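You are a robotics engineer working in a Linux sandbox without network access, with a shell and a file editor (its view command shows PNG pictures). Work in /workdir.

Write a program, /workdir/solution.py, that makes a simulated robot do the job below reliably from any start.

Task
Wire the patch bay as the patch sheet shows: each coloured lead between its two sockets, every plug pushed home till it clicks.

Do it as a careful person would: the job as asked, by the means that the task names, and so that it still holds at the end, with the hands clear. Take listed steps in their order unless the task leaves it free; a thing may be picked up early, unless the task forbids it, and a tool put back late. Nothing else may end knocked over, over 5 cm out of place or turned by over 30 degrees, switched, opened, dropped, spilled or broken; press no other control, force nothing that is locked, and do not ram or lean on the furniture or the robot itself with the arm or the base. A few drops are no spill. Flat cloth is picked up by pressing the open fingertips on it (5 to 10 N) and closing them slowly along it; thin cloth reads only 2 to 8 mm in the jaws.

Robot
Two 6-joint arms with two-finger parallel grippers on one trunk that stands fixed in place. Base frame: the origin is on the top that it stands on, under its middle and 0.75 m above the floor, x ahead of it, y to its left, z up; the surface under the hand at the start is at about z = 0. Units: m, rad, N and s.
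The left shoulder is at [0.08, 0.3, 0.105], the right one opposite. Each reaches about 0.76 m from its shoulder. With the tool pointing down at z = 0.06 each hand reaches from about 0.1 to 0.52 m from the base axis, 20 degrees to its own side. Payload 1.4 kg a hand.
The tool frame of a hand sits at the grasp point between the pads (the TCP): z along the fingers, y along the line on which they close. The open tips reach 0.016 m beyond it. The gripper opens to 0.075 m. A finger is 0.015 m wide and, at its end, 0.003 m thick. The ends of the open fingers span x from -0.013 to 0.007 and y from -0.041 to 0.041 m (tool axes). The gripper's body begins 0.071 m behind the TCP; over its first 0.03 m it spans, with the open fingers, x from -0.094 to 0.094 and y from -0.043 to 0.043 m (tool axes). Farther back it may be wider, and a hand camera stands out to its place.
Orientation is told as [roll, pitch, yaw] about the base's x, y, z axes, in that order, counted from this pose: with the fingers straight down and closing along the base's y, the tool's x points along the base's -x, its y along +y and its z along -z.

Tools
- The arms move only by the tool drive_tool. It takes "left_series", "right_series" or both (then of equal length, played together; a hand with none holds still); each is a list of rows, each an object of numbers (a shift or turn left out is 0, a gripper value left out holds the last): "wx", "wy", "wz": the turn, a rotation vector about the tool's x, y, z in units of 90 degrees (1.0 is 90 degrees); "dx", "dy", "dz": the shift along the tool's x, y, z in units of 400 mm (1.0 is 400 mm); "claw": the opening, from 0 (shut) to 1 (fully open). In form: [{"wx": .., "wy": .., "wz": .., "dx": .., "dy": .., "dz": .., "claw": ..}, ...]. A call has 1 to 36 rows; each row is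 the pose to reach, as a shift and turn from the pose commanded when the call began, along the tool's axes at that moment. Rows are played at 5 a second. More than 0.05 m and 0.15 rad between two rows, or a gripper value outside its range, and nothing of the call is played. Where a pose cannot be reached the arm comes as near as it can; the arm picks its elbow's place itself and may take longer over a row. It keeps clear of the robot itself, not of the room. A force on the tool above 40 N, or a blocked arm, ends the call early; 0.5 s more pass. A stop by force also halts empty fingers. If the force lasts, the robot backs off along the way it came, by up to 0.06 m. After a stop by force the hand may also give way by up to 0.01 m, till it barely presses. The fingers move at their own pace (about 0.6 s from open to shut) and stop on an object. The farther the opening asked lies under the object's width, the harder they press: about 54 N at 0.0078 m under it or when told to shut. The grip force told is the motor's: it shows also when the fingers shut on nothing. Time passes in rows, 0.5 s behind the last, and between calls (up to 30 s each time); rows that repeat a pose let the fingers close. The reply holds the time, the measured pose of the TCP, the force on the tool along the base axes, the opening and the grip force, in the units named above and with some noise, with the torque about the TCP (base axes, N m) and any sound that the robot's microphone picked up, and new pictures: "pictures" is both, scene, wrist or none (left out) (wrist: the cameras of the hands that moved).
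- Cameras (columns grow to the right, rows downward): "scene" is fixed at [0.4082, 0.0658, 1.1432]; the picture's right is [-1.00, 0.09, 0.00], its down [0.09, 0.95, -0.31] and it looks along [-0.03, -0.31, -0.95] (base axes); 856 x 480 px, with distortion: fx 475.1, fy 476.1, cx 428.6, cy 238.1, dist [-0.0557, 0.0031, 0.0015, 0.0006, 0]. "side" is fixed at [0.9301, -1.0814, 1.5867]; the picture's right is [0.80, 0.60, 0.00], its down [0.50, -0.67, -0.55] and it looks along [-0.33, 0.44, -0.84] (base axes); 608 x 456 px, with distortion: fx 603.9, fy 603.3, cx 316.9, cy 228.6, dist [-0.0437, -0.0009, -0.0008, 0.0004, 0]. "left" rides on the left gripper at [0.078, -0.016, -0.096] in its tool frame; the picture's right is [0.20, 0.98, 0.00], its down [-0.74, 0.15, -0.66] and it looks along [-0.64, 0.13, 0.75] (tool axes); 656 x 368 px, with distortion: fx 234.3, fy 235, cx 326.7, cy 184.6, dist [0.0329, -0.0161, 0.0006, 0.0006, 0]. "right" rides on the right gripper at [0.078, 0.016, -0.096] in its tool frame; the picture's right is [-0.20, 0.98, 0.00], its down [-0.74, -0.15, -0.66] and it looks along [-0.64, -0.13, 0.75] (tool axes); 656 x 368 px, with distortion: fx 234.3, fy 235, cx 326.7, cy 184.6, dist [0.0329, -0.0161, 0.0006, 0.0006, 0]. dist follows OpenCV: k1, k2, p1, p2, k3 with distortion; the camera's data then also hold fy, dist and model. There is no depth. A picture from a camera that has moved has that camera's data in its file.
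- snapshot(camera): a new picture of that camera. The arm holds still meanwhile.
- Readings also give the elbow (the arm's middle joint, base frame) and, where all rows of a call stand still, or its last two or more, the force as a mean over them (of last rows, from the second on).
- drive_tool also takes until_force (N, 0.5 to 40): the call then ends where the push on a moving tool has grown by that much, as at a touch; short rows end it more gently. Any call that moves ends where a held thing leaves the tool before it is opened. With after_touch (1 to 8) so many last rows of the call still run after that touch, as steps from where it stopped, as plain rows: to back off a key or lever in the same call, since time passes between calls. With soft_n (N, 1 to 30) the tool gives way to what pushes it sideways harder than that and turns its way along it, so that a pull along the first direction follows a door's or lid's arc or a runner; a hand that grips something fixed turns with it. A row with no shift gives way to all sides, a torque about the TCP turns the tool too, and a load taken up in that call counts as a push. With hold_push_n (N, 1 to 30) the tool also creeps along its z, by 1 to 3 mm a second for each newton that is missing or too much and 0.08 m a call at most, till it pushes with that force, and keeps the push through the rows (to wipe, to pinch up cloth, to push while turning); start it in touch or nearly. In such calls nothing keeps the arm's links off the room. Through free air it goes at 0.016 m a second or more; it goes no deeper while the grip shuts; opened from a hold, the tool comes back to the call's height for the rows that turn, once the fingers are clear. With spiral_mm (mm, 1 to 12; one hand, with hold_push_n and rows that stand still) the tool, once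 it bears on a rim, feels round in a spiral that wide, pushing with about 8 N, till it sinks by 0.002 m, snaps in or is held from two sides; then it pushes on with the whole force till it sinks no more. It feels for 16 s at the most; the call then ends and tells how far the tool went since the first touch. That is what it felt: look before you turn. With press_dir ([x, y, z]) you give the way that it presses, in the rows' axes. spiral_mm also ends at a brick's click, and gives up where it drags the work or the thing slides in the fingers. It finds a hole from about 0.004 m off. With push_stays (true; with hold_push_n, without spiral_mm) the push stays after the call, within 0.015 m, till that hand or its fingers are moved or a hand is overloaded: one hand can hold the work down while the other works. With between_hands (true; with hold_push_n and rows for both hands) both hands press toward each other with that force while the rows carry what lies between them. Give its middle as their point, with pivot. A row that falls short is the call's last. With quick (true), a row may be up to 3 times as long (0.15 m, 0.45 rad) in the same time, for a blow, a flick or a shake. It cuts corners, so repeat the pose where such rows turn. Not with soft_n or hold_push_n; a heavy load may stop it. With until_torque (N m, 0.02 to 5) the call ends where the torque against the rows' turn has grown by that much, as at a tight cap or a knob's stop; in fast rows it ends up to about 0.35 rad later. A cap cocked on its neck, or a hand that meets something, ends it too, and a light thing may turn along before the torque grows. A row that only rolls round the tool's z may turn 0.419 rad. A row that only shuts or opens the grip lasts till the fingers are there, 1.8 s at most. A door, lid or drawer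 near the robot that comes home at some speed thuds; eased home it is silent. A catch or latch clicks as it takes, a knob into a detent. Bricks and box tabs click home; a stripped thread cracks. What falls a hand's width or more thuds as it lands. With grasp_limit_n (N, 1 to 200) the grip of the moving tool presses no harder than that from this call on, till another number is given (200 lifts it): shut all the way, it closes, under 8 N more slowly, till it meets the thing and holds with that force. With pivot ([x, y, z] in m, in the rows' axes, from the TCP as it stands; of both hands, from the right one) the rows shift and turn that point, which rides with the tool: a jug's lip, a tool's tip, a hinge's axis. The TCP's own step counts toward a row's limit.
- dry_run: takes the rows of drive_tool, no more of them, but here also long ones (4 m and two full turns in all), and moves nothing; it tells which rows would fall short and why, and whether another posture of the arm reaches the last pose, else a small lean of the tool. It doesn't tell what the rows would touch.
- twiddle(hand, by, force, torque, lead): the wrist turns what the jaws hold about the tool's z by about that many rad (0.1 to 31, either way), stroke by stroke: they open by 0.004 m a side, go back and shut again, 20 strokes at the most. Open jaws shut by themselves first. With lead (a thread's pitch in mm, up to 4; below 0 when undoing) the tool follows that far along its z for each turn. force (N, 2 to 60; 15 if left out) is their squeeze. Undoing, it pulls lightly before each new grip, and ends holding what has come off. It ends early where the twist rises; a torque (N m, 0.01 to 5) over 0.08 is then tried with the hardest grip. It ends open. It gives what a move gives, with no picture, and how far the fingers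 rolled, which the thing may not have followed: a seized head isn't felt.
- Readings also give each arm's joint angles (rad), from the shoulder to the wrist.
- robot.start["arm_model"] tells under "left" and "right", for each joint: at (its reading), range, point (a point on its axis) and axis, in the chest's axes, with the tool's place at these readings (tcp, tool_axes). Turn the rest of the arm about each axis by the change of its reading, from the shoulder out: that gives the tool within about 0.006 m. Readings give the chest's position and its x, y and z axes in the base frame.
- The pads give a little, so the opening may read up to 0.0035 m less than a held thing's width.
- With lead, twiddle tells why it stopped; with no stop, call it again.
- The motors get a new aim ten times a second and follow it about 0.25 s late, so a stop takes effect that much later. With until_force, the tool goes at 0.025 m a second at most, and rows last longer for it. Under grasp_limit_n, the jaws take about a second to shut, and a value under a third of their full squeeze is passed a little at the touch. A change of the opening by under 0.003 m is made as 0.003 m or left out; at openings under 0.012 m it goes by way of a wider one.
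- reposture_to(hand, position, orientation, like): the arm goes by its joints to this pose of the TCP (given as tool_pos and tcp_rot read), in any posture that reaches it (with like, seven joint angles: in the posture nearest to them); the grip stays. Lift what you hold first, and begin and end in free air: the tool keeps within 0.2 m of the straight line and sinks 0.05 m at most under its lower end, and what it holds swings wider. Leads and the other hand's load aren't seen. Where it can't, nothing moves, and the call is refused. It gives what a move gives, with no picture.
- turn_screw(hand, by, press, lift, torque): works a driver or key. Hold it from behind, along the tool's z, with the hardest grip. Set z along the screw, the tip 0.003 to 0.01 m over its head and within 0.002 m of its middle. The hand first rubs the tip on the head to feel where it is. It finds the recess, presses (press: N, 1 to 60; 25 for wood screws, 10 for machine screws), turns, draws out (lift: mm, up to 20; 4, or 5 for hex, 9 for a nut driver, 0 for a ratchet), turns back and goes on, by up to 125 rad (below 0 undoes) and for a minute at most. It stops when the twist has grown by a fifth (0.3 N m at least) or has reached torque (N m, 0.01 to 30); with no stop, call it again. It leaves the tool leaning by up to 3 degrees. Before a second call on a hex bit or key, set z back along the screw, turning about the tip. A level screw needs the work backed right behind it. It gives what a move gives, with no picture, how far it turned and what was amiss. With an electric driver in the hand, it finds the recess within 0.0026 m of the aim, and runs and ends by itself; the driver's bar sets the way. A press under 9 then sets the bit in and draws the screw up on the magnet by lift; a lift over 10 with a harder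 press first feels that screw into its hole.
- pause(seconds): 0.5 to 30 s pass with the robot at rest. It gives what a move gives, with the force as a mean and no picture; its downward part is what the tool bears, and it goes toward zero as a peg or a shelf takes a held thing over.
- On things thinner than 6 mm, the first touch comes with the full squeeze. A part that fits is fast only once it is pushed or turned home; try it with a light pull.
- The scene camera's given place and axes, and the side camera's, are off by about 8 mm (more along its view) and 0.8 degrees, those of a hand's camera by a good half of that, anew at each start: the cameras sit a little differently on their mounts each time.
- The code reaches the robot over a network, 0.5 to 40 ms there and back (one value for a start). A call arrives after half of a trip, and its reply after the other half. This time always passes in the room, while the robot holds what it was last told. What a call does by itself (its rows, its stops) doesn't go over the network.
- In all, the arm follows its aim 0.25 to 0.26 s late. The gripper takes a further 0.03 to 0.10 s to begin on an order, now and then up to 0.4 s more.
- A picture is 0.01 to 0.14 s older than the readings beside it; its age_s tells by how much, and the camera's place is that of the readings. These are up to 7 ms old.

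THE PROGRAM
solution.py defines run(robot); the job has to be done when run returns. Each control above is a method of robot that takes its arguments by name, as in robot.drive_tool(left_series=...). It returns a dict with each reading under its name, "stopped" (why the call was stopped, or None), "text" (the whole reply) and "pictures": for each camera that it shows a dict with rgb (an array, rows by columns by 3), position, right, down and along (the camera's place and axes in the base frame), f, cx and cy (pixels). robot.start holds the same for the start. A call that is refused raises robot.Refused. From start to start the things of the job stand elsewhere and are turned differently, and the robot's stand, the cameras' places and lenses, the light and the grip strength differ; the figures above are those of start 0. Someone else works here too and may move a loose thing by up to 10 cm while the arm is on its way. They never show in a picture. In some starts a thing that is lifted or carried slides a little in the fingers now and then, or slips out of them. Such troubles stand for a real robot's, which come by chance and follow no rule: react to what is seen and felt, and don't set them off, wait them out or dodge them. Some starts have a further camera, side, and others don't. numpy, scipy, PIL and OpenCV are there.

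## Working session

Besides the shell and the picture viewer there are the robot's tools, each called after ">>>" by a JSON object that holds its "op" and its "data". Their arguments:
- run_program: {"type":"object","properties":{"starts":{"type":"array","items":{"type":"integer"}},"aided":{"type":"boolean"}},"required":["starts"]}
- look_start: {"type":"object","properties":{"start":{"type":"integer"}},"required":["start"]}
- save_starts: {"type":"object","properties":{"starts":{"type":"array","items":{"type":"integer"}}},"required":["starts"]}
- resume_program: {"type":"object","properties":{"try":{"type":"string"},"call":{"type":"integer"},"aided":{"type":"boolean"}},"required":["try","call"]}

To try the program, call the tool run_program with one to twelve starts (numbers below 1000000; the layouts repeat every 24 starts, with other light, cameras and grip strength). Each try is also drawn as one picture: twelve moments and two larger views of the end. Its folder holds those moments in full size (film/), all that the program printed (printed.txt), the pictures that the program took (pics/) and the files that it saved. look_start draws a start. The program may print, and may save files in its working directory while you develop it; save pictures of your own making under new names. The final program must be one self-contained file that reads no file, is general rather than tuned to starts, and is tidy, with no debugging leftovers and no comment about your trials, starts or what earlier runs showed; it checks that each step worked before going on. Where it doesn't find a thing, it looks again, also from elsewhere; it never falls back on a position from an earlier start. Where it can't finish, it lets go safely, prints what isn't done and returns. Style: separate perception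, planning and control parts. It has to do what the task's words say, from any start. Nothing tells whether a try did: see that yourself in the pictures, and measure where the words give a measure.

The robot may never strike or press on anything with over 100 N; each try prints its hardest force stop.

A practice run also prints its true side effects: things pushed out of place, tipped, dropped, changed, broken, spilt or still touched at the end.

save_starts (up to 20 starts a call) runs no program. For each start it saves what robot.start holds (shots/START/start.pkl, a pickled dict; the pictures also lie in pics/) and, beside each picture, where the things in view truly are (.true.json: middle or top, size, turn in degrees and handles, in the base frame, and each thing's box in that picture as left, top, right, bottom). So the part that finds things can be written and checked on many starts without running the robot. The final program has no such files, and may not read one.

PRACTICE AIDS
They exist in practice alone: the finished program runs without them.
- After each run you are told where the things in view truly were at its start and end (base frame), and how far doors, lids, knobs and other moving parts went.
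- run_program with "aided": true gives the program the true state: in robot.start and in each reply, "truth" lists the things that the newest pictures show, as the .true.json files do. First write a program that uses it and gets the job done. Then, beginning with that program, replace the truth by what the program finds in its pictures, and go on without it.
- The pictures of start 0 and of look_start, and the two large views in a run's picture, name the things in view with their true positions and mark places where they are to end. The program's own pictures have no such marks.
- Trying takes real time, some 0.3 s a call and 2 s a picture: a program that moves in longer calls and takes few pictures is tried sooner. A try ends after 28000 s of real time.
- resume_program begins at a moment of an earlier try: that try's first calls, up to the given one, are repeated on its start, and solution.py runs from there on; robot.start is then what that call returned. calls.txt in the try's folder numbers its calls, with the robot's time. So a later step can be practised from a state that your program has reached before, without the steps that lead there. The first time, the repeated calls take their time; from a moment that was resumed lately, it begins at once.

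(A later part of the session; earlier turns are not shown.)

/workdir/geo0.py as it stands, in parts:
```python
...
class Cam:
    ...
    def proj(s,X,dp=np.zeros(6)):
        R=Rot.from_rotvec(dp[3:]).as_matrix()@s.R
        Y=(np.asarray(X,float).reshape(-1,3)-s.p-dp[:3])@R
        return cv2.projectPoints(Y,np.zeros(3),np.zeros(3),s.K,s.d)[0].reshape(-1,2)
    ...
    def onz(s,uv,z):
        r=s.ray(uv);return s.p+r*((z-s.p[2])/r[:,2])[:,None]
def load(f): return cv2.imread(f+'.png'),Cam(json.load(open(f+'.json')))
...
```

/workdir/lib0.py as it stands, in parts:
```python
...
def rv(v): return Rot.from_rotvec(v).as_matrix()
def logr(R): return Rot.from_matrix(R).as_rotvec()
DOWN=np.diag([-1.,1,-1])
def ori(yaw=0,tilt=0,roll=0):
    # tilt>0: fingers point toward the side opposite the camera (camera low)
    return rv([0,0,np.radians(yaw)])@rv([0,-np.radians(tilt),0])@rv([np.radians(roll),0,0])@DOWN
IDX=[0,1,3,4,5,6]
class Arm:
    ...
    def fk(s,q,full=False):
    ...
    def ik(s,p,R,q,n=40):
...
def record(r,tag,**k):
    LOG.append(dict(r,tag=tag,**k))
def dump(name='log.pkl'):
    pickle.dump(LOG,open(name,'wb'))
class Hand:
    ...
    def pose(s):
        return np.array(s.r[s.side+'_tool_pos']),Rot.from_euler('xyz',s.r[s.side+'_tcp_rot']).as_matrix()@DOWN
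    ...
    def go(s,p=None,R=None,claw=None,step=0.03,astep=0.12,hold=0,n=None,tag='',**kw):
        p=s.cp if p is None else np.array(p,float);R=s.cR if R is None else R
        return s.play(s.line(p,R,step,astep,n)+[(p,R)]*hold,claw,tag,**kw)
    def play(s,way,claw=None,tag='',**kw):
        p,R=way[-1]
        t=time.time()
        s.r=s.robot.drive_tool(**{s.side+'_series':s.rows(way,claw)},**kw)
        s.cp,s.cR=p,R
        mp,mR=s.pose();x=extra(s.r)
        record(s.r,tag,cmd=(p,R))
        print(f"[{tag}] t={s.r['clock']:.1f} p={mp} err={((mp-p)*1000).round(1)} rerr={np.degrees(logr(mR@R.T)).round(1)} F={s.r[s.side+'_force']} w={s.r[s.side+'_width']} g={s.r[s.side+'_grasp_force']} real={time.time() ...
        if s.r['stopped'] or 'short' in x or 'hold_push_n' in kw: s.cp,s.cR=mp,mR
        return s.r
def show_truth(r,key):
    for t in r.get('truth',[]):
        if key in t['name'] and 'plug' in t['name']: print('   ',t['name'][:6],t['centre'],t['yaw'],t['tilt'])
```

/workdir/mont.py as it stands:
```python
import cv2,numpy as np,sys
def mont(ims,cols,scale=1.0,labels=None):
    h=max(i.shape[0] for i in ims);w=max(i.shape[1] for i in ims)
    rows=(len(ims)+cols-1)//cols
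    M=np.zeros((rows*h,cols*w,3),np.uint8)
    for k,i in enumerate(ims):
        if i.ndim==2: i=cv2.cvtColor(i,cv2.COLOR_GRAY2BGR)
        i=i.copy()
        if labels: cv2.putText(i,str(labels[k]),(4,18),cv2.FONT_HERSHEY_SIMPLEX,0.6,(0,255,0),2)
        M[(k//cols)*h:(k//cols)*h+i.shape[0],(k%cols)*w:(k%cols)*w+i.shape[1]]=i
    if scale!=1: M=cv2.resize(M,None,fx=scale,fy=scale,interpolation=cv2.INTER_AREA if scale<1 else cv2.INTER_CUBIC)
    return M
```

View /workdir/v/a.png

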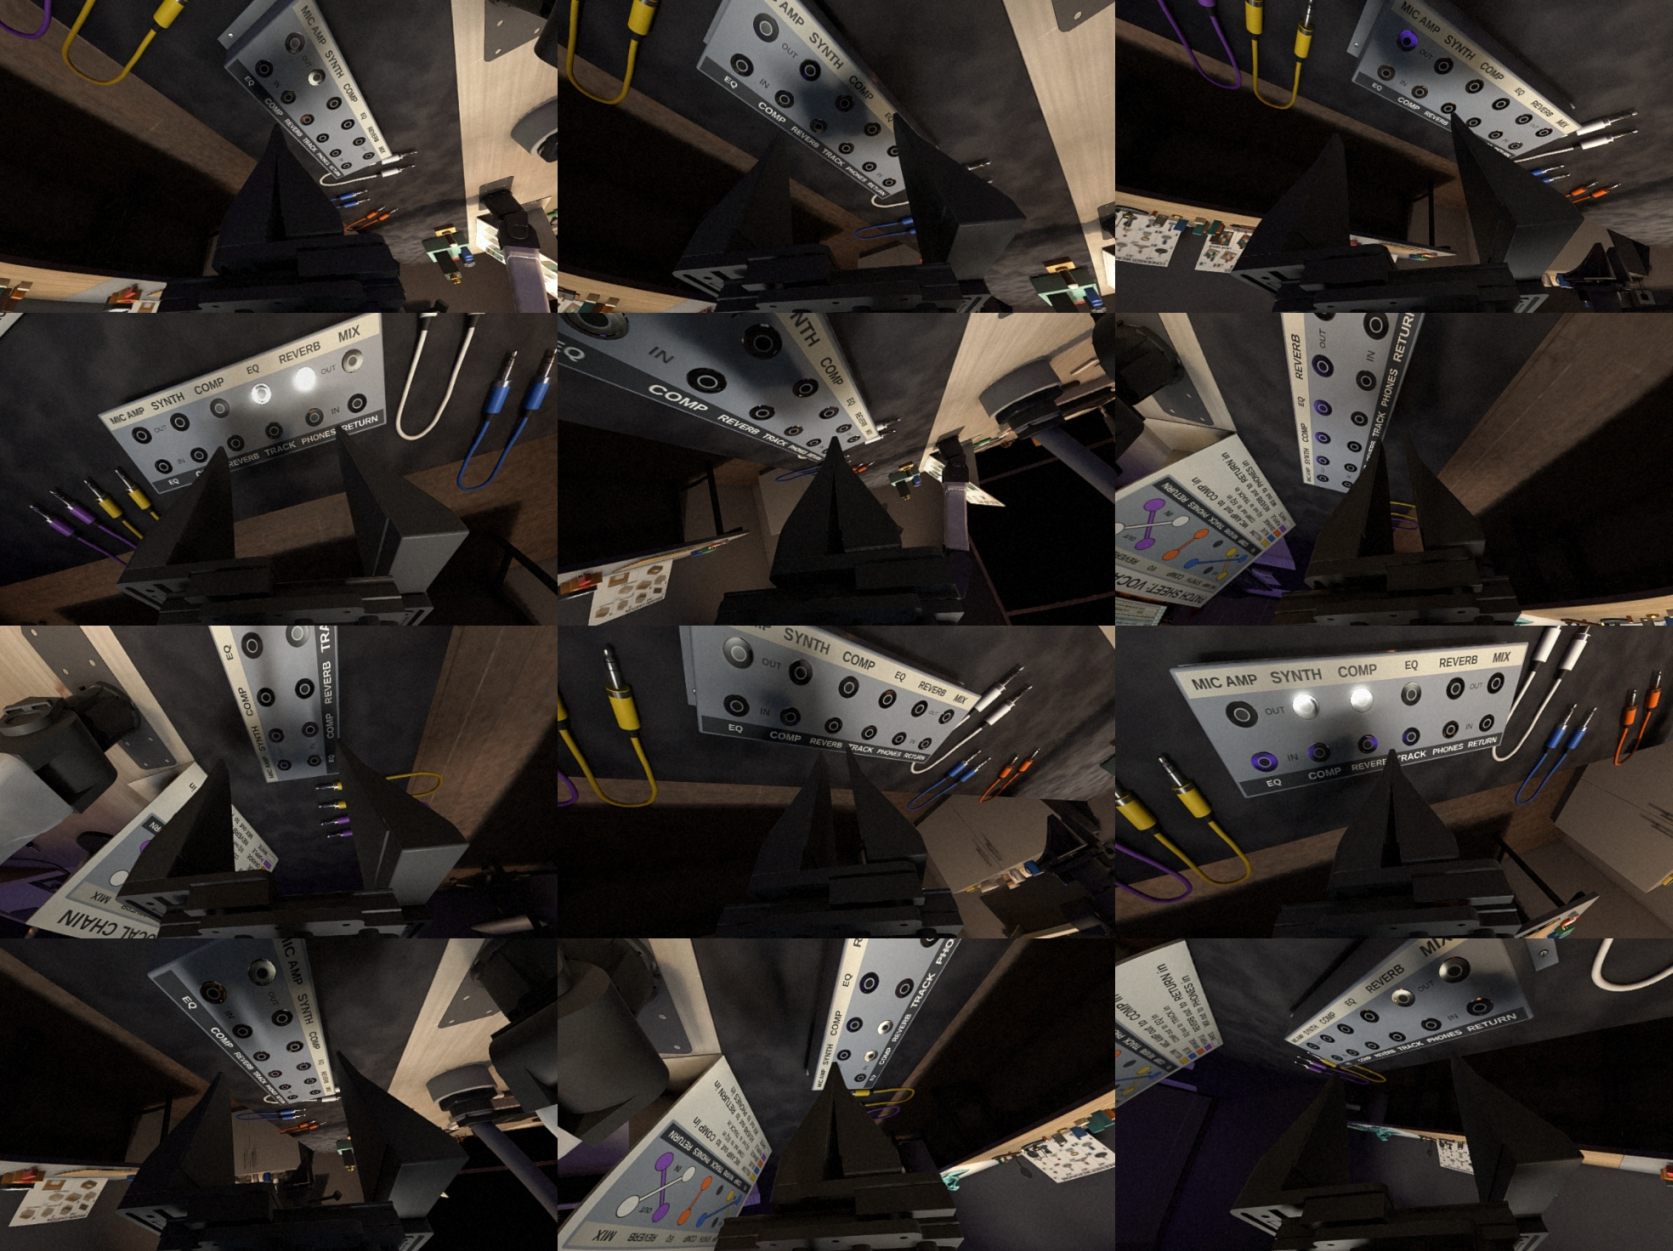

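```bash
cd /workdir; cat > bay0.py <<'E'
from geo0 import *
import pickle
from lib0 import Arm,IDX,rv,logr,DOWN
S=np.array([[(r-.5)*0.038,(c-2.5)*0.043,0] for r in range(2) for c in range(6)])
def cam_at(c,p,R):
    import copy
    c=copy.copy(c);c.p=p;c.R=R;return c
def fproj(c,X):
    Y=(X-c.p)@c.R;z=np.maximum(Y[...,2],1e-3);x=Y[...,0]/z;y=Y[...,1]/z;r=np.minimum(x*x+y*y,4)
    k1,k2,p1,p2,k3=c.d;g=1+r*(k1+r*(k2+r*k3))
    return np.stack([c.K[0,0]*(x*g+2*p1*x*y+p2*(r+2*x*x))+c.K[0,2],c.K[1,1]*(y*g+p1*(r+2*y*y)+2*p2*x*y)+c.K[1,2]],-1)
def rect(im,c,hx,hy,res):
    X,Y=np.meshgrid(np.arange(-round(hx/res),round(hx/res)+1)*res,np.arange(-round(hy/res),round(hy/res)+1)*res,indexing='ij')
    uv=fproj(c,np.stack([X,Y,0*X],-1)).astype(np.float32)
    return cv2.remap(im,uv[...,0],uv[...,1],cv2.INTER_CUBIC)
def tmpl(res):
    n=int(0.0115/res);a=np.arange(-n,n+1)*res*1000;r=np.hypot(*np.meshgrid(a,a))
    return cv2.GaussianBlur(np.interp(r,[0,3.2,3.6,4.4,4.8,8.7,9.3],[0,0,.9,.9,0,0,1]).astype(np.float32),(0,0),0.0005/res)
def logg(rgb): return np.log(cv2.cvtColor(rgb,cv2.COLOR_RGB2GRAY).astype(np.float32)+12)
def peaks(g,c,hx,hy,res,th):
    R=rect(g,c,hx,hy,res);T=tmpl(res);n=T.shape[0]//2
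    M=cv2.matchTemplate(R,T,cv2.TM_CCOEFF_NORMED)
    pk=np.argwhere((M==cv2.dilate(M,np.ones((2*n+1,2*n+1))))&(M>th));o=[]
    for i,j in pk:
        if 0<i<M.shape[0]-1 and 0<j<M.shape[1]-1:
            di=(M[i-1,j]-M[i+1,j])/(2*(M[i-1,j]+M[i+1,j]-2*M[i,j]));dj=(M[i,j-1]-M[i,j+1])/(2*(M[i,j-1]+M[i,j+1]-2*M[i,j]))
            o.append([(i+di+n-R.shape[0]//2)*res,(j+dj+n-R.shape[1]//2)*res,0,M[i,j]])
    return np.array(o).reshape(-1,4)
def pnp(c,X,U,sp=0.02,sr=0.06):
    f=lambda d:cam_at(c,c.p+d[:3],rv(d[3:])@c.R)
    r=least_squares(lambda d:np.r_[(fproj(f(d),X)-U).ravel()/0.4,d[:3]/sp,d[3:]/sr],np.zeros(6),loss='soft_l1')
    k=f(r.x);return k,np.linalg.norm(fproj(k,X)-U,axis=1)
def fit(rgb,c):
    g=logg(rgb);P=peaks(g,c,0.08,0.18,0.0007,0.5)
    if len(P)<4: return None
    U=fproj(c,P[:,:3]);best=None
    for i in range(len(P)):
        for j in range(12):
            d=P[i,:3]-S[j]
            if np.linalg.norm(d)>0.026: continue
            k=cam_at(c,c.p-d,c.R)
            for tol in(0.007,0.005,0.003):
                Q=k.onz(U,0);D=np.linalg.norm(Q[:,None]-S[None],axis=2);m=D.min(1)<tol
                if m.sum()<3: break
                k,e=pnp(c,S[D.argmin(1)[m]],U[m])
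            else:
                sc=m.sum()-np.linalg.norm(d)*20
                if best is None or sc>best[0]: best=(sc,k)
    if best is None: return None
    k=best[1]
    for _ in range(2):
        P=peaks(g,k,0.04,0.13,0.0004,0.5);D=np.linalg.norm(P[:,None,:3]-S[None],axis=2);m=D.min(1)<0.002
        if m.sum()<4: return None
        idx=D.argmin(1)[m];U=fproj(k,P[m,:3]);k,e=pnp(c,S[idx],U)
    return k,idx,U,e
E
python3 - <<'E'
from bay0 import *
from mont import *
out={}
for s in (0,13,6):
    L=pickle.load(open(f'runs/004_start{s}/log.pkl','rb'))
    p=L[0]['pictures']['scene'];c=Cam(p);c.p=c.p-[0.29,-0.29,0.048]
    P=peaks(logg(p['rgb']),c,0.08,0.18,0.001,0.6);print(s,len(P),P.mean(0))
    B=P[:,:3].mean(0)+[0.29,-0.29,0.048]
    o=[];ims=[]
    for r in L:
        if r['tag']!='cal': continue
        p=r['pictures']['right'];c=Cam(p);c.p=c.p-B
        f=fit(p['rgb'],c)
        if f is None: continue
        k,idx,U,e=f
        o.append((r,c,k,idx,U));ims.append(rect(p['rgb'],k,0.056,0.14,0.0003))
        if s==13: print(len(idx),e.mean().round(2),((k.p-c.p)*1000).round(1),np.degrees(logr(k.R@c.R.T)).round(1))
    print(len(o))
    out[s]=(L[0],B,o)
    if s==13: cv2.imwrite('v/a.png',np.median(ims,0)[...,::-1].astype(np.uint8))
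pickle.dump(out,open('cal.pkl','wb'))
E
```

```text
0 12 [ 0.0026 -0.0149  0.      0.9235]
35
13 13 [ 0.006  -0.0089  0.      0.8841]
11 0.09 [11.2 -6.   7.5] [-0.6  0.4  1.8]
11 0.11 [12.4 -7.6  6.7] [-0.7  0.6  1.9]
11 0.1 [11.4 -7.   6.6] [-0.7  1.   1.9]
9 0.1 [ 11.4 -13.1   3.8] [-0.9  0.1  2.2]
9 0.23 [13.8 -6.9  6.1] [-0.4 -0.8  2.2]
10 0.08 [ 5.  28.8  4.8] [-1.   0.7  2.1]
7 0.09 [ 1.9 -9.7  3.3] [-0.7  1.1  2.3]
11 0.1 [11.8 -9.8  5.9] [-0.8 -0.1  1.7]
10 0.2 [ 12.4 -12.1   3.9] [-0.7 -0.2  2. ]
11 0.1 [13.7 -4.7  7.1] [-0.4  0.2  2.2]
5 0.02 [  2.8 -14.    1.8] [-1.4  1.1  1.7]
9 0.05 [ 9.  28.2  6.3] [-1.8  0.5  1.7]
8 0.21 [  0.1 -11.8   2.2] [-1.1  0.2  2.3]
6 0.04 [13.4 -5.   6.8] [-0.4  0.1  2. ]
10 0.24 [ 11.7 -11.7   4. ] [-0.8 -0.2  2.4]
4 0.53 [  0.5  28.9 -19.6] [-6.6  2.6  3.2]
10 0.04 [ 3.7 29.5  5. ] [-1.9  1.1  1.5]
5 0.07 [11.9 -6.5  8.9] [-1.9  0.4  1.8]
8 0.53 [  2.4 -11.1   6.2] [-0.9  0.2  2.4]
4 0.22 [ 9.6 -5.5  4. ] [-0.  -0.1  2.3]
11 0.08 [  8.  -13.1   3.4] [-1.3  0.3  2.1]
7 0.06 [10.7 -5.   7.4] [-1.   0.3  1.9]
8 0.21 [ 2.9 31.3  4.3] [-1.3  0.9  2.1]
8 0.07 [  4.7 -13.3   4.3] [-1.3  0.9  2.1]
9 0.36 [  4.8 -12.3   7.3] [-0.3  0.9  2.2]
9 0.07 [ 11.6 -12.9   4.9] [-1.4  0.2  1.7]
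8 0.06 [12.2 -4.5  6.2] [-1.5 -0.1  1.9]
7 0.42 [14.4 -3.   8.5] [-1.3  1.   2.4]
12 0.03 [  7.3 -15.9   4. ] [-1.9  0.5  2. ]
9 0.08 [ 9.9 -5.7  7.3] [-0.8  0.1  1.6]
7 0.29 [  3.9 -11.9   5. ] [0.1 1.5 1.8]
11 0.14 [13.6 -9.7  7.5] [-1.1  0.6  1.7]
9 0.1 [ 5.7 26.8  4.1] [-2.1  0.6  1.7]
10 0.09 [ 4.1 30.   5.5] [-1.6  0.8  2.2]
6 0.08 [  6.8 -11.5   1. ] [-1.5  0.5  2.2]
35
6 14 [ 0.0025 -0.0123  0.      0.8547]
36/workdir/bay0.py:26: RuntimeWarning: invalid value encountered in scalar divide
  di=(M[i-1,j]-M[i+1,j])/(2*(M[i-1,j]+M[i+1,j]-2*M[i,j]));dj=(M[i,j-1]-M[i,j+1])/(2*(M[i,j-1]+M[i,j+1]-2*M[i,j]))
```

View /workdir/v/a.png

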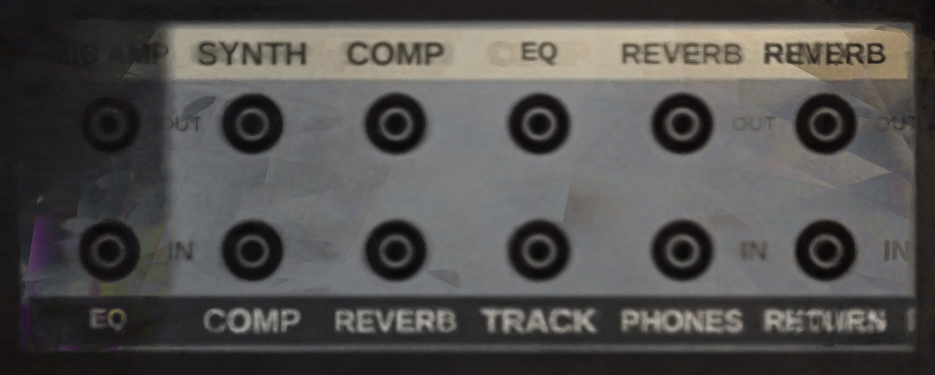

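```bash
cd /workdir; cat > cal1.py <<'E'
from bay0 import *
from mont import *
import warnings;warnings.simplefilter('ignore')
out={}
for s in (0,13,6):
    L=pickle.load(open(f'runs/004_start{s}/log.pkl','rb'))
    p=L[0]['pictures']['scene'];c=Cam(p);c.p=c.p-[0.29,-0.29,0.048]
    P=peaks(logg(p['rgb']),c,0.08,0.18,0.001,0.8);print(s,len(P),P.mean(0))
    B=P[:,:3].mean(0)+[0.29,-0.29,0.048]
    o=[];ims=[]
    for r in L:
        if r['tag']!='cal': continue
        p=r['pictures']['right'];c=Cam(p);c.p=c.p-B
        f=fit(p['rgb'],c)
        if f is None: continue
        k,idx,U,e=f
        o.append((r,c,k,idx,U,e));ims.append(rect(p['rgb'],k,0.056,0.14,0.0003))
    out[s]=(L[0],B,o)
    if s==13: cv2.imwrite('v/a.png',np.median(ims,0)[...,::-1].astype(np.uint8))
pickle.dump(out,open('cal.pkl','wb'))
E
python3 cal1.py; cat > cal2.py <<'E'
from bay0 import *
D=pickle.load(open('cal.pkl','rb'))
for s,(st,B,o) in D.items():
    A=Arm(st,'right')
    med=np.median([x[2].p-x[1].p for x in o],0)
    o=[x for x in o if len(x[3])>=6 and np.linalg.norm(x[2].p-x[1].p-med)<0.02]
    V=[]
    for r,c,k,idx,U,e in o:
        q=np.array(r['right_joint angles'])[IDX]
        p,R,P,X=A.fk(q,True)
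        tp=np.array(r['right_tool_pos'])
        # gravity-torque regressors
        ms=[(P[1]*.5+P[2]*.5,1.0,2),(P[2]*.5+P[3]*.5,1.0,3),(P[4],.5,4),(P[5]+R@[0,0,0.03],.9,6)]
        tau=np.array([sum(X[j]@np.cross(m-P[j],[0,0,-9.8*w]) for m,w,n in ms if j<n) for j in range(6)])
        V.append((q,p,R,P,X,tau,c,idx[e<0.5],U[e<0.5],tp))
    print(s,'fk vs read',np.abs([v[1]-v[-1] for v in V]).max(0))
    def model(x,v,mode):
        q,p,R,P,X,tau,c,idx,U,tp=v
        dq=x[:6]+(x[18:24]*tau if mode>0 else 0)+(x[24:30]*(q-A.at*0-[0,0,1.5,0,1.57,0]) if mode>1 else 0)
        p2,R2=A.fk(q+dq);dR=R2@R.T
        cp=p2+dR@(c.p+B-p)+R2@x[6:9];cR=R2@rv(x[9:12])@R.T@c.R
        Rb=rv(x[15:18])
        return cam_at(c,Rb.T@(cp-B-x[12:15]),Rb.T@cR)
    for mode in(0,1,2):
        sig=np.r_[[.03]*6,[.004]*3,[.008]*3,[.02]*3,.001,.001,.05,[.01]*6,[.02]*6]
        f=lambda x:np.r_[np.concatenate([(fproj(model(x,v,mode),S[v[7]])-v[8]).ravel() for v in V])/0.5,x/sig]
        r=least_squares(f,np.zeros(30),x_scale=sig)
        x=r.x;print(mode,'rms px',np.sqrt(np.mean(r.fun[:-30]**2))*.5,'dq',np.degrees(x[:6]).round(1),'cam',(x[6:9]*1e3).round(1),np.degrees(x[9:12]).round(1),'B',(B+x[12:15]).round(4),np.degrees(x[15:18]).round(1),'k',np.degrees(x[18:24]).round(2),x[24:].round(3))
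        if mode==1:
            E=np.array([np.r_[(model(x,v,mode).p-k[2].p)*1e3,np.degrees(logr(model(x,v,mode).R@k[2].R.T))] for v,k in zip(V,o)]);print('   pose rms',E.std(0).round(2))
E
python3 cal2.py
```

```text
0 12 [ 0.0026 -0.0149  0.      0.9235]
13 12 [0.0031 0.0005 0.     0.9076]
6 11 [-0.0071 -0.0059  0.      0.901 ]
0 fk vs read [0.0005 0.0006 0.0005]
0 rms px 0.7843933147938583 dq [-0.2  0.4 -1.1  0.6  0.  -1.1] cam [-5.4 -1.5  1.7] [-0.3  0.2 -0.2] B [ 0.291  -0.2925  0.0497] [ 0.1  0.3 -0.4] k [0. 0. 0. 0. 0. 0.] [0. 0. 0. 0. 0. 0.]
1 rms px 0.6080583393386016 dq [-0.3 -0.3  0.2 -0.7 -0.  -1.2] cam [-5.1 -1.4  4.3] [-0.2  0.1 -0.2] B [ 0.2906 -0.2927  0.0427] [ 0.   0.2 -0.3] k [-0.    0.11 -0.    0.88  0.92  0.  ] [0. 0. 0. 0. 0. 0.]
   pose rms [0.92 0.83 1.16 0.24 0.2  0.16]
2 rms px 0.547312297531062 dq [-0.3 -1.2 -0.3 -2.8  0.  -1.2] cam [-5.1 -1.7  2.6] [-0.2  0.2 -0.3] B [ 0.2917 -0.2928  0.0421] [-0.   0.1 -0.3] k [-0.    0.28  0.15  1.    1.83  0.  ] [-0.004 -0.007  0.01   0.018  0.015 -0.001]
13 fk vs read [0.0004 0.0009 0.0006]
0 rms px 0.7464967273306693 dq [ 0.2  0.  -1.1  2.4  1.  -1.3] cam [-4.9 -1.6 -4.6] [ 0.  -0.  -0.3] B [ 0.2837 -0.2923  0.0531] [-0.1  0.1 -0.3] k [0. 0. 0. 0. 0. 0.] [0. 0. 0. 0. 0. 0.]
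1 rms px 0.5234336334566254 dq [ 0.2 -0.5 -0.5  1.1  1.  -1.5] cam [-4.3 -0.8 -1. ] [ 0.2 -0.3 -0.2] B [ 0.2837 -0.2923  0.0451] [-0.1  0.1 -0.2] k [-0.    0.11  0.11  0.92  1.13  0.  ] [0. 0. 0. 0. 0. 0.]
   pose rms [1.14 0.74 1.13 0.23 0.28 0.16]
2 rms px 0.49354855287847976 dq [ 0.2 -1.7 -0.5 -0.6  1.  -1.5] cam [-4.4 -0.8 -2.2] [ 0.2 -0.2 -0.2] B [ 0.2839 -0.2923  0.0446] [-0.1  0.1 -0.2] k [ 0.    0.31  0.17  1.12  1.66 -0.  ] [ 0.    -0.011  0.008  0.015  0.01  -0.001]
6 fk vs read [0.0005 0.0008 0.0005]
0 rms px 0.7328748690072922 dq [-0.2  0.1 -0.7  1.  -0.3  2.6] cam [ 3.8 -1.7 -4.7] [0.2 0.7 0. ] B [ 0.2881 -0.2888  0.0498] [ 0.1  0.2 -0.1] k [0. 0. 0. 0. 0. 0.] [0. 0. 0. 0. 0. 0.]
1 rms px 0.5565411948483919 dq [-0.2 -0.1  0.2 -0.2 -0.3  2.5] cam [ 4.7 -1.4 -1.2] [0.3 0.4 0.1] B [ 0.2887 -0.2888  0.0425] [-0.   0.2 -0. ] k [0.   0.05 0.   0.89 0.86 0.  ] [0. 0. 0. 0. 0. 0.]
   pose rms [1.05 0.67 0.66 0.16 0.3  0.15]
2 rms px 0.522006129729326 dq [-0.2 -0.2  0.3 -2.8 -0.3  2.4] cam [ 4.5 -1.4 -3. ] [0.3 0.6 0.1] B [ 0.2895 -0.2889  0.0402] [-0.1  0.1 -0. ] k [ 0.    0.05  0.15  1.18  2.17 -0.  ] [-0.002  0.008  0.006  0.02   0.019 -0.   ]
```

View /workdir/v/a.png

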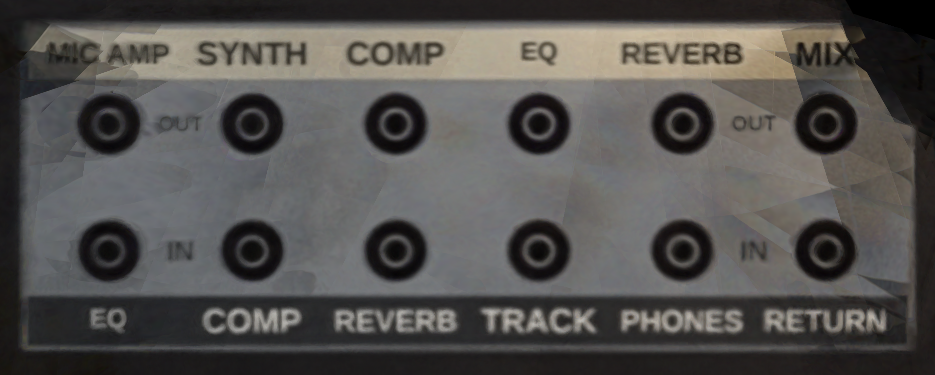

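```bash
cd /workdir; sed -i 's/        print(f"\[{tag}\]/        say(f"[{tag}]/; s/: print(.   .,t\[.name.\]\[:6\],/: say("   ",t["name"][:6],/' lib0.py; cat >> lib0.py <<'E'
def say(*a):
    with open('trace.txt','a') as f: print(*a,file=f)
def gtau(A,q):
    p,R,P,X=A.fk(q,True)
    ms=[(P[1]*.5+P[2]*.5,1.0,2),(P[2]*.5+P[3]*.5,1.0,3),(P[4],.5,4),(P[5]+R@[0,0,0.03],.9,6)]
    return np.array([sum(X[j]@np.cross(m-P[j],[0,0,-9.8*w]) for m,w,n in ms if j<n) for j in range(6)])
class CHand(Hand):
    def cal(s,dq,k): s.dq=np.radians(dq);s.k=np.radians(k)
    def err(s,q): return s.dq+s.k*gtau(s.arm,q)
    def true(s):
        q=s.q();p,R=s.arm.fk(q);p2,R2=s.arm.fk(q+s.err(q));mp,mR=s.pose()
        return mp+p2-p,R2@R.T@mR
    def toread(s,p,R):
        q,e=s.arm.ik(np.array(p,float),R,s.q())
        if e>1e-3: say('UNREACHABLE',p,e)
        return s.arm.fk(q-s.err(q))
    def to(s,p,R,**k): return s.go(*s.toread(p,R),**k)
    def path(s,way,**k): return s.play([s.toread(p,R) for p,R in way],**k)
    def inhand(s,col):
        p,R=s.true()
        T=[t for t in s.r['truth'] if t['name']==col+' jack plug']
        t=min(T,key=lambda t:np.linalg.norm(np.array(t['centre'])-p))
        c=np.array(t['centre']);d=axis(t)
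        say('   inhand',(R.T@(c-p)*1000).round(1),(R.T@d).round(2),'theta',np.degrees(np.arctan2(*(R.T@d)[[0,2]])).round(1))
        return R.T@(c-p),R.T@d
def axis(t):
    y=np.radians(t['yaw']);k=np.radians(t['tilt'])
    return np.array([-np.sin(y)*np.sin(k),np.cos(y)*np.sin(k),-np.cos(k)])
E
cat > e3.py <<'E'
def run(robot):
    record(robot.start,'start')
    h=CHand(robot,'right');h.cal([-0.3,-0.3,0.2,-0.7,0,-1.2],[0,0.05,0,0.88,0.9,0])
    B=np.array([0.2906,-0.2927,0.046])
    h.go([0.30,-0.55,0.12],ori(0,5),tag='up')
    c=np.array([0.262,-0.479,0.007]);y=np.radians(70);d=np.array([-np.sin(y),np.cos(y),0])
    g=c-0.012*d;R=ori(-20,-15)
    pad=np.array([-0.003,0,0.008])
    h.to(g+[0,0,0.05]-R@pad,R,claw=0.45,pictures='wrist',tag='over')
    h.to(g+[0,0,0.01]-R@pad,R,hold=1,pictures='wrist',tag='over')
    h.to(g+[0,0,-0.012]-R@pad,R,step=0.003,until_force=4,pictures='wrist',tag='down');say(h.true()[0])
    h.go(h.cp+[0,0,0.001],claw=0,hold=5,grasp_limit_n=12,pictures='both',tag='grip');h.inhand('yellow')
    R=ori(-90,15)
    h.to([0.27,-0.49,0.05],ori(-20,0),tag='lift')
    h.to([0.29,-0.485,0.05],R,pictures='both',tag='turn');c,d=h.inhand('yellow');show_truth(h.r,'yellow')
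    tip=c+0.0385*d;piv=c-0.012*d
    wall=np.array([0.29,B[1]-0.1335,0.025])
    e0=np.arcsin(-(R@d)[2]);L=0.0505
    way=[(wall+[0,-0.003,0]+L*np.array([0,-np.cos(e0),np.sin(e0)])-R@piv-[0,0.004,0],R)]
    h.to(*way[0],pictures='both',tag='wall');h.inhand('yellow')
    for a,b in((e0,np.radians(55)),(np.radians(55),np.radians(82))):
        h.path([(wall+[0,0.001,0]+L*np.array([0,-np.cos(e),np.sin(e)])-R@piv,R) for e in np.linspace(a,b,6)],pictures='both',tag='arc');h.inhand('yellow');show_truth(h.r,'yellow')
    h.to([0.29,-0.45,0.13],R,claw=0,grasp_limit_n=200,pictures='both',tag='lift');c,d=h.inhand('yellow')
    th=np.degrees(np.arctan2(d[0],d[2]));R=ori(-20,th)
    tip=c+0.0385*d
    s=B+[0.019,-1.5*0.043,0]
    h.to(s+[0,0,0.09]-R@tip,R,pictures='both',tag='above');show_truth(h.r,'yellow')
    h.to(s+[0,0,0.008]-R@tip,R,hold=1,pictures='both',tag='above');show_truth(h.r,'yellow');h.inhand('yellow')
    robot.snapshot(camera='side')
    h.go(h.cp-[0,0,0.015],step=0.003,until_force=4,pictures='wrist',tag='touch');show_truth(h.r,'yellow')
    h.go(hold=10,hold_push_n=20,spiral_mm=5,press_dir=[float(v) for v in h.cR.T@[0,0,-1]],pictures='both',tag='spiral');show_truth(h.r,'yellow');h.inhand('yellow')
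    h.go(claw=0.35,hold=2,tag='open')
    h.go(h.cp+[-0.02,0,0.09],pictures='both',tag='away');show_truth(h.r,'yellow')
    h.to([0.33,-0.2,0.16],ori(60,15),pictures='both',tag='away');show_truth(h.r,'yellow')
    robot.snapshot(camera='side')
    dump()
E
cat lib0.py e3.py > solution.py
```

```text
(no output)
```

>>> {"op": "run_program", "data": {"starts": [0], "aided": true}}

```text
start 0: the program ran to its end; ended at 49 s after 20 calls; force stops 0; side effects: pb yellow lead is still touched; picture: runs/005_start0/film.png
truly, at the start (base frame, m): purple patch lead middle [0.471, -0.582, 0.0]; purple jack plug middle [0.386, -0.638, 0.007], turned 109.0 degrees; purple jack plug middle [0.37, -0.593, 0.007], turned 109.0 degrees; yellow patch lead middle [0.346, -0.536, 0.004]; yellow jack plug middle [0.245, -0.524, 0.007], turned 69.0 degrees; yellow jack plug middle [0.262, -0.479, 0.007], turned 70.0 degrees; white patch lead middle [0.282, -0.039, 0.004]; white jack plug middle [0.205, -0.106, 0.007], turned 118.0 degrees; white jack plug middle [0.183, -0.064, 0.007], turned 118.0 degrees; blue patch lead middle [0.397, 0.014, 0.004]; blue jack plug middle [0.295, 0.008, 0.007], turned 80.0 degrees; blue jack plug middle [0.304, 0.055, 0.007], turned 79.0 degrees; orange patch lead middle [0.285, 0.09, 0.004]; orange jack plug middle [0.183, 0.075, 0.007], turned 83.0 degrees; orange jack plug middle [0.189, 0.122, 0.007], turned 83.0 degrees; patch sheet middle [0.11, -0.58, 0.107], turned 89.0 degrees
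truly, at the end (base frame, m): purple patch lead middle [0.471, -0.582, 0.0]; purple jack plug middle [0.386, -0.638, 0.007], turned 109.0 degrees; purple jack plug middle [0.37, -0.593, 0.007], turned 109.0 degrees; yellow patch lead middle [0.397, -0.156, 0.143]; yellow jack plug middle [0.398, -0.187, 0.051], turned 90.0 degrees; yellow jack plug middle [0.4, -0.147, 0.038], turned 90.0 degrees; white patch lead middle [0.282, -0.039, 0.004]; white jack plug middle [0.205, -0.106, 0.007], turned 118.0 degrees; white jack plug middle [0.183, -0.064, 0.007], turned 118.0 degrees; blue patch lead middle [0.397, 0.014, 0.004]; blue jack plug middle [0.295, 0.008, 0.007], turned 80.0 degrees; blue jack plug middle [0.304, 0.055, 0.007], turned 79.0 degrees; orange patch lead middle [0.285, 0.09, 0.004]; orange jack plug middle [0.183, 0.075, 0.007], turned 83.0 degrees; orange jack plug middle [0.189, 0.122, 0.007], turned 83.0 degrees; burnt valve middle [0.2, 0.48, 0.044], turned 90.0 degrees
```

```bash
cd /workdir; d=$(ls -d runs/* | tail -1); echo $d; cut -c1-420 $d/trace.txt
```

```text
runs/005_start0
[up] t=1.7 p=[ 0.2988 -0.5509  0.1212] err=[-1.2 -0.9  1.2] rerr=[-0.2  0.1 -0. ] F=[3.0, -2.9, 1.0] w=0.075 g=0.0 real=1.7 
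[over] t=3.2 p=[ 0.2732 -0.4802  0.0692] err=[ 1.4 -0.7  1.2] rerr=[-0.1 -0.6  0.2] F=[-0.1, -0.3, 0.8] w=0.0333 g=0.0 real=2.5 
[over] t=4.4 p=[ 0.272  -0.4797  0.0293] err=[ 0.1 -0.1  1.4] rerr=[-0.  -0.3  0.3] F=[0.5, -1.2, 0.1] w=0.0333 g=0.1 real=2.0 
[down] t=6.1 p=[ 0.2724 -0.4796  0.0206] err=[ 0.4  0.1 14.7] rerr=[-0.  -0.3  0.2] F=[0.0, 0.1, 0.0] w=0.0333 g=0.0 real=2.4 stopped in row 6 (right hand): the force on the tool changed by as much as was asked; the commanded pose now lies on the row's line, as far along as the tool got
[ 0.273  -0.4828  0.0182]
[grip] t=7.8 p=[ 0.272  -0.4792  0.0209] err=[-0.4  0.4 -0.7] rerr=[0.1 0.3 0.1] F=[-3.0, 1.7, -0.3] w=0.0131 g=15.1 real=4.4 
   inhand [ 8.8  2.4 14.2] [ 0.97 -0.01  0.26] theta 75.0
[lift] t=9.0 p=[ 0.2709 -0.4867  0.05  ] err=[ 0.5  0.6 -1.2] rerr=[-0.   0.6 -0.2] F=[-0.6, 0.7, 0.4] w=0.0131 g=14.4 real=2.6 
[turn] t=11.7 p=[ 0.2909 -0.4855  0.0494] err=[-0.6 -1.6 -1.3] rerr=[ 0.5  0.4 -0.2] F=[2.9, -2.1, 0.0] w=0.0131 g=14.9 real=10.1 
   inhand [10.1 -0.3 12.6] [0.97 0.   0.23] theta 76.5
    yellow [0.206, -0.505, 0.008] 29.0 82
    yellow [0.289, -0.48, 0.034] 0.0 62
[wall] t=12.5 p=[ 0.2923 -0.4728  0.0573] err=[ 0.5 -0.4 -1.5] rerr=[ 0.5  0.2 -0.1] F=[1.3, -1.6, -0.8] w=0.0131 g=14.6 real=4.1 
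   inhand [ 9.4 -0.9 12.7] [0.97 0.   0.23] theta 76.5
[arc] t=14.3 p=[ 0.292  -0.4611  0.0732] err=[  0.5 -12.1  -2.8] rerr=[-2.4  0.2 -0.6] F=[-0.2, -1.2, -0.6] w=0.0131 g=14.6 real=6.9 
   inhand [ 8.3 -0.7 12.7] [0.97 0.01 0.24] theta 76.4
    yellow [0.205, -0.483, 0.014] 36.0 71
    yellow [0.29, -0.458, 0.058] -1.0 59
[arc] t=16.6 p=[ 0.2927 -0.4504  0.0859] err=[  1.4 -23.4   1.3] rerr=[-5.8  0.7 -1.2] F=[0.1, -4.6, 0.4] w=0.0135 g=10.7 real=8.6 
   inhand [ 5.5 -1.3 16.5] [0.89 0.05 0.46] theta 62.7
    yellow [0.209, -0.475, 0.019] 39.0 62
    yellow [0.29, -0.452, 0.068] -5.0 42
[lift] t=17.5 p=[ 0.2902 -0.449   0.1298] err=[-0.8 -0.2 -0.7] rerr=[-0.1  0.3 -0.3] F=[-0.4, 0.8, -1.5] w=0.0127 g=53.7 real=4.7 
   inhand [ 8.6 -1.1 15.5] [0.89 0.05 0.45] theta 63.1
[above] t=20.7 p=[ 0.3014 -0.3535  0.1895] err=[-1.4 -0.7 -2. ] rerr=[ 0.2  1.  -0.4] F=[0.5, 0.1, -0.3] w=0.0127 g=53.8 real=12.0 
    yellow [0.301, -0.4, 0.092] 72.0 13
    yellow [0.309, -0.358, 0.177] 64.0 0
[above] t=22.1 p=[ 0.302  -0.3523  0.1092] err=[-0.6  0.5 -0.3] rerr=[-0.   0.7 -0. ] F=[0.3, 0.3, 1.1] w=0.0127 g=53.8 real=6.0 
    yellow [0.294, -0.406, 0.083] 65.0 5
    yellow [0.311, -0.357, 0.097] 64.0 1
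   inhand [ 3.2  1.3 15.1] [0.89 0.01 0.45] theta 63.4
[touch] t=23.7 p=[ 0.3023 -0.3524  0.0952] err=[-0.3  0.4  0.7] rerr=[-0.1  0.4 -0.2] F=[-0.1, 0.4, 0.9] w=0.0127 g=54.3 real=5.3 
    yellow [0.294, -0.406, 0.083] 65.0 5
    yellow [0.311, -0.356, 0.084] 64.0 1
[spiral] t=42.9 p=[ 0.3166 -0.3555  0.0875] err=[14.  -2.7 -7. ] rerr=[ -0.6 -11.5   0. ] F=[-0.7, 1.0, 5.2] w=0.0127 g=54.6 real=50.6 right hand out of reach, approached as far as the arm can: row 11 (row 11: joint 3 at its end (1 is at the shoulder); short by 0.0 m and 0.0 rad) | the right tool went since the first touch: [0.0031, -0.0007, -0.0024]
    yellow [0.29, -0.405, 0.083] 66.0 9
    yellow [0.329, -0.359, 0.083] 65.0 14
   inhand [-2.3  3.4 14.3] [ 1.   -0.03  0.04] theta 88.0
[open] t=44.2 p=[ 0.3    -0.3546  0.0532] err=[-16.6   0.9 -34.3] rerr=[0.5 7.9 0.1] F=[-2.2, 1.4, 3.4] w=0.0268 g=0.1 real=3.3 
[away] t=45.6 p=[ 0.2874 -0.3547  0.1243] err=[ -9.2   0.8 -53.2] rerr=[ 0.8 12.6 -0.1] F=[0.0, -0.8, -2.4] w=0.0268 g=0.1 real=5.5 
    yellow [0.214, -0.377, 0.099] 28.0 9
    yellow [0.252, -0.351, 0.098] 28.0 12
[away] t=49.1 p=[ 0.3133 -0.2     0.106 ] err=[-15.   -2.  -54.7] rerr=[ 0.3 12.  -0.6] F=[0.0, -0.4, -0.6] w=0.0268 g=0.0 real=11.2 
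    yellow [0.402, -0.177, 0.05] 97.0 4
    yellow [0.4, -0.145, 0.038] 96.0 11
```

```bash
cd /workdir; cat > vw.py <<'E'
import sys,pickle,glob
from mont import *
from geo0 import Cam
def crop(p,at=(0.29,-0.33,0.06),half=0.2,size=(656,368)):
    c=Cam(p);u,v=c.proj([at])[0];r=half*p['f']/np.linalg.norm(np.array(at)-c.p);s=size[0]/2/r
    M=np.array([[s,0,size[0]/2-s*u],[0,s,size[1]/2-s*v]])
    return cv2.warpAffine(p['rgb'][...,::-1],M,size,flags=cv2.INTER_CUBIC)
def gam(i): return (255*(i/255.)**0.7).astype(np.uint8)
if __name__=='__main__':
    d=sys.argv[1];L=pickle.load(open(d+'/log.pkl','rb'));ims=[];lab=[]
    for k in sys.argv[2:]:
        k=int(k);r=L[k]
        for n,p in r['pictures'].items():
            ims.append(gam(p['rgb'][...,::-1] if n in('right','left') else crop(p,r['right_tool_pos'])));lab.append(f"{k} {r['tag']}")
    cv2.imwrite('v/a.png',mont(ims,3 if len(ims)>4 else 2,0.8 if len(ims)>4 else 1,lab))
E
python3 vw.py runs/005_start0 5 8 10 13 15 17
```

```text
(no output)
```

View /workdir/v/a.png

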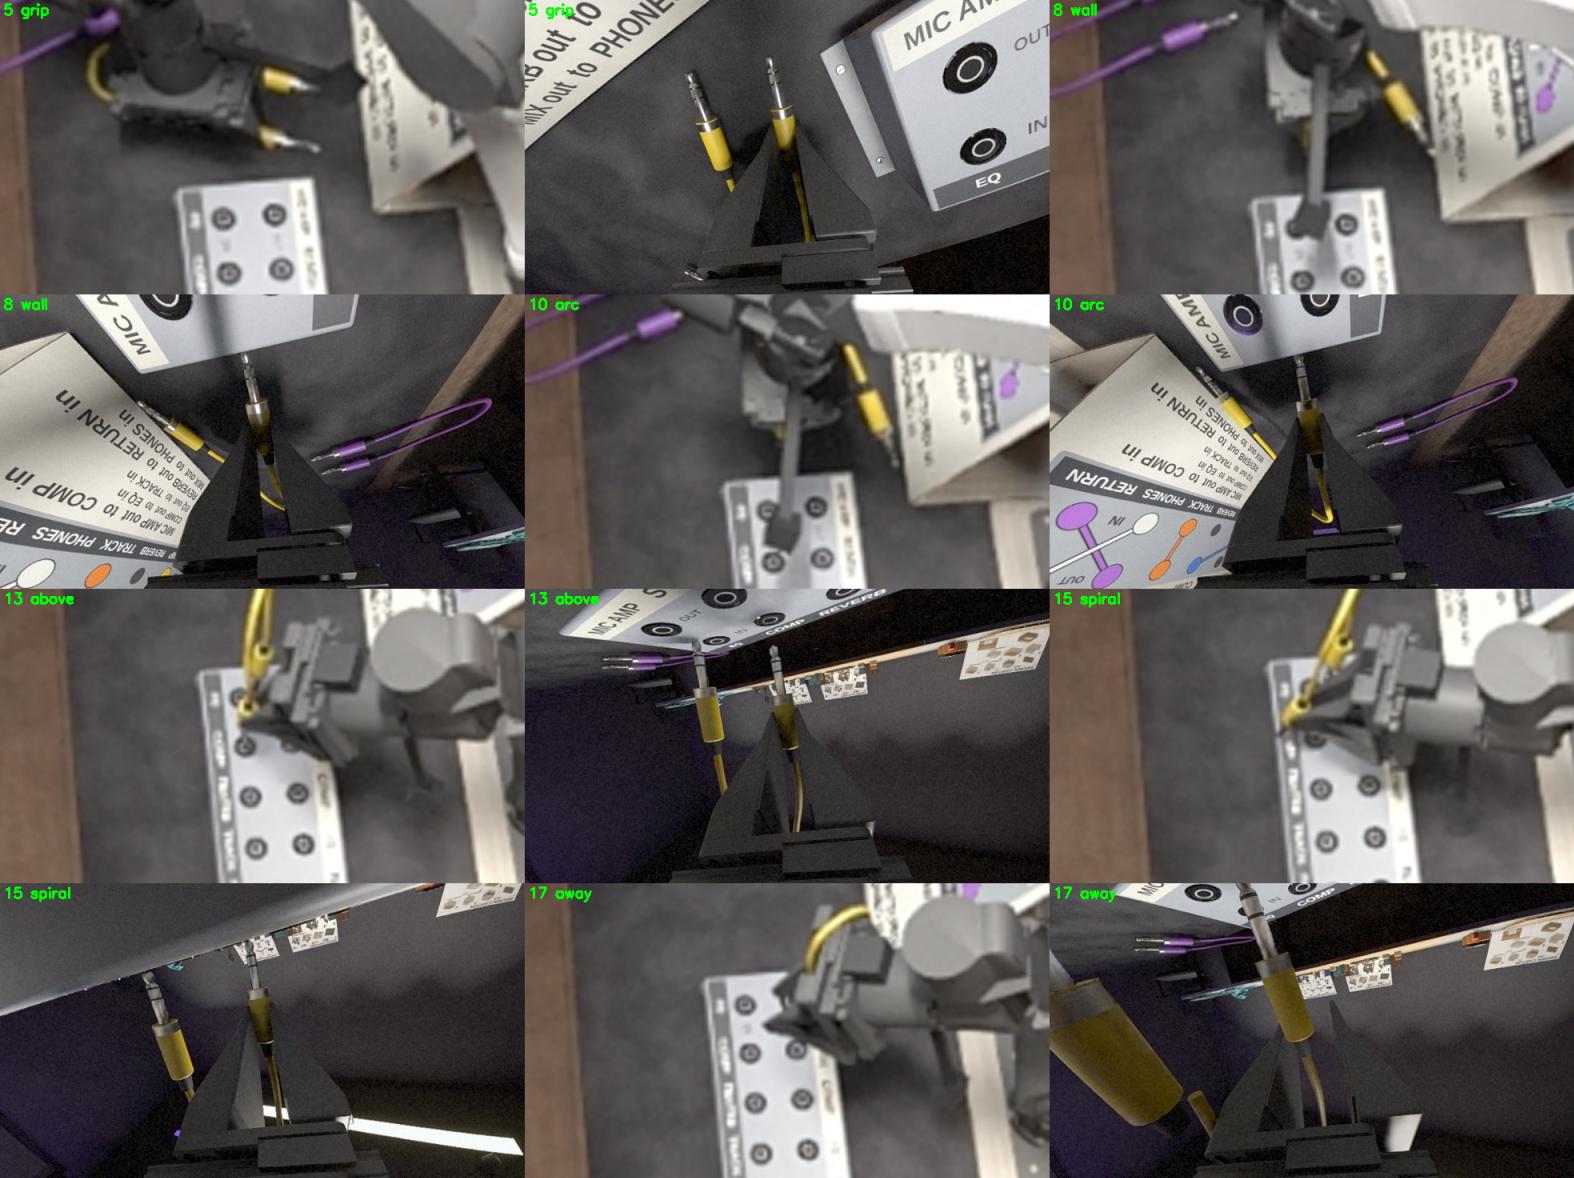

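```bash
cd /workdir; cat > e4.py <<'E'
def run(robot):
    record(robot.start,'start')
    h=Hand(robot,'right');l=Hand(robot,'left')
    h.go([0.34,-0.5,0.14],ori(0,10),tag='up')
    h.go([0.38,-0.12,0.12],ori(0,10),tag='up')
    # left camera looks along -y, level
    look=np.array([-0.64,0.13,0.75])
    for yaw,claw in((0,0.18),(90,0.18),(90,1),(-60,0.5)):
        h.go([0.38,-0.12,0.10],ori(yaw,0),claw=claw,tag='pose')
        R=ori(-75,50);cam=np.array([0.36,0.14,0.17])
        l.go(cam-R@[0.078,-0.016,-0.096],R,claw=1,hold=1,pictures='both',tag='look')
    dump()
E
cat lib0.py e4.py > solution.py
```

```text
(no output)
```

>>> {"op": "run_program", "data": {"starts": [15]}}

```text
start 15: the program ran to its end; ended at 22 s after 10 calls; force stops 0; side effects: none; picture: runs/006_start15/film.png
truly, at the start (base frame, m): purple patch lead middle [0.344, -0.578, 0.004]; purple jack plug middle [0.253, -0.623, 0.007], turned 103.0 degrees; purple jack plug middle [0.242, -0.577, 0.007], turned 103.0 degrees; yellow patch lead middle [0.402, -0.459, 0.004]; yellow jack plug middle [0.321, -0.52, 0.007], turned 114.0 degrees; yellow jack plug middle [0.302, -0.476, 0.007], turned 114.0 degrees; white patch lead middle [0.256, -0.131, 0.005]; white jack plug middle [0.152, -0.132, 0.007], turned 67.0 degrees; white jack plug middle [0.171, -0.088, 0.007], turned 67.0 degrees; blue patch lead middle [0.403, 0.038, 0.004]; blue jack plug middle [0.312, -0.007, 0.007], turned 102.0 degrees; blue jack plug middle [0.301, 0.04, 0.007], turned 102.0 degrees; orange patch lead middle [0.279, 0.079, 0.004]; orange jack plug middle [0.176, 0.084, 0.007], turned 70.0 degrees; orange jack plug middle [0.193, 0.129, 0.007], turned 70.0 degrees; burnt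 valve middle [0.2, 0.48, 0.044], turned 90.0 degrees
truly, at the end (base frame, m): purple patch lead middle [0.344, -0.578, 0.004]; purple jack plug middle [0.253, -0.623, 0.007], turned 103.0 degrees; purple jack plug middle [0.242, -0.577, 0.007], turned 103.0 degrees; yellow patch lead middle [0.402, -0.459, 0.004]; yellow jack plug middle [0.321, -0.52, 0.007], turned 114.0 degrees; yellow jack plug middle [0.302, -0.476, 0.007], turned 114.0 degrees; white patch lead middle [0.256, -0.131, 0.005]; white jack plug middle [0.152, -0.132, 0.007], turned 67.0 degrees; white jack plug middle [0.171, -0.088, 0.007], turned 67.0 degrees; blue patch lead middle [0.403, 0.038, 0.004]; blue jack plug middle [0.312, -0.007, 0.007], turned 102.0 degrees; blue jack plug middle [0.301, 0.04, 0.007], turned 102.0 degrees; orange patch lead middle [0.279, 0.079, 0.004]; orange jack plug middle [0.176, 0.084, 0.007], turned 70.0 degrees; orange jack plug middle [0.193, 0.129, 0.007], turned 70.0 degrees
```

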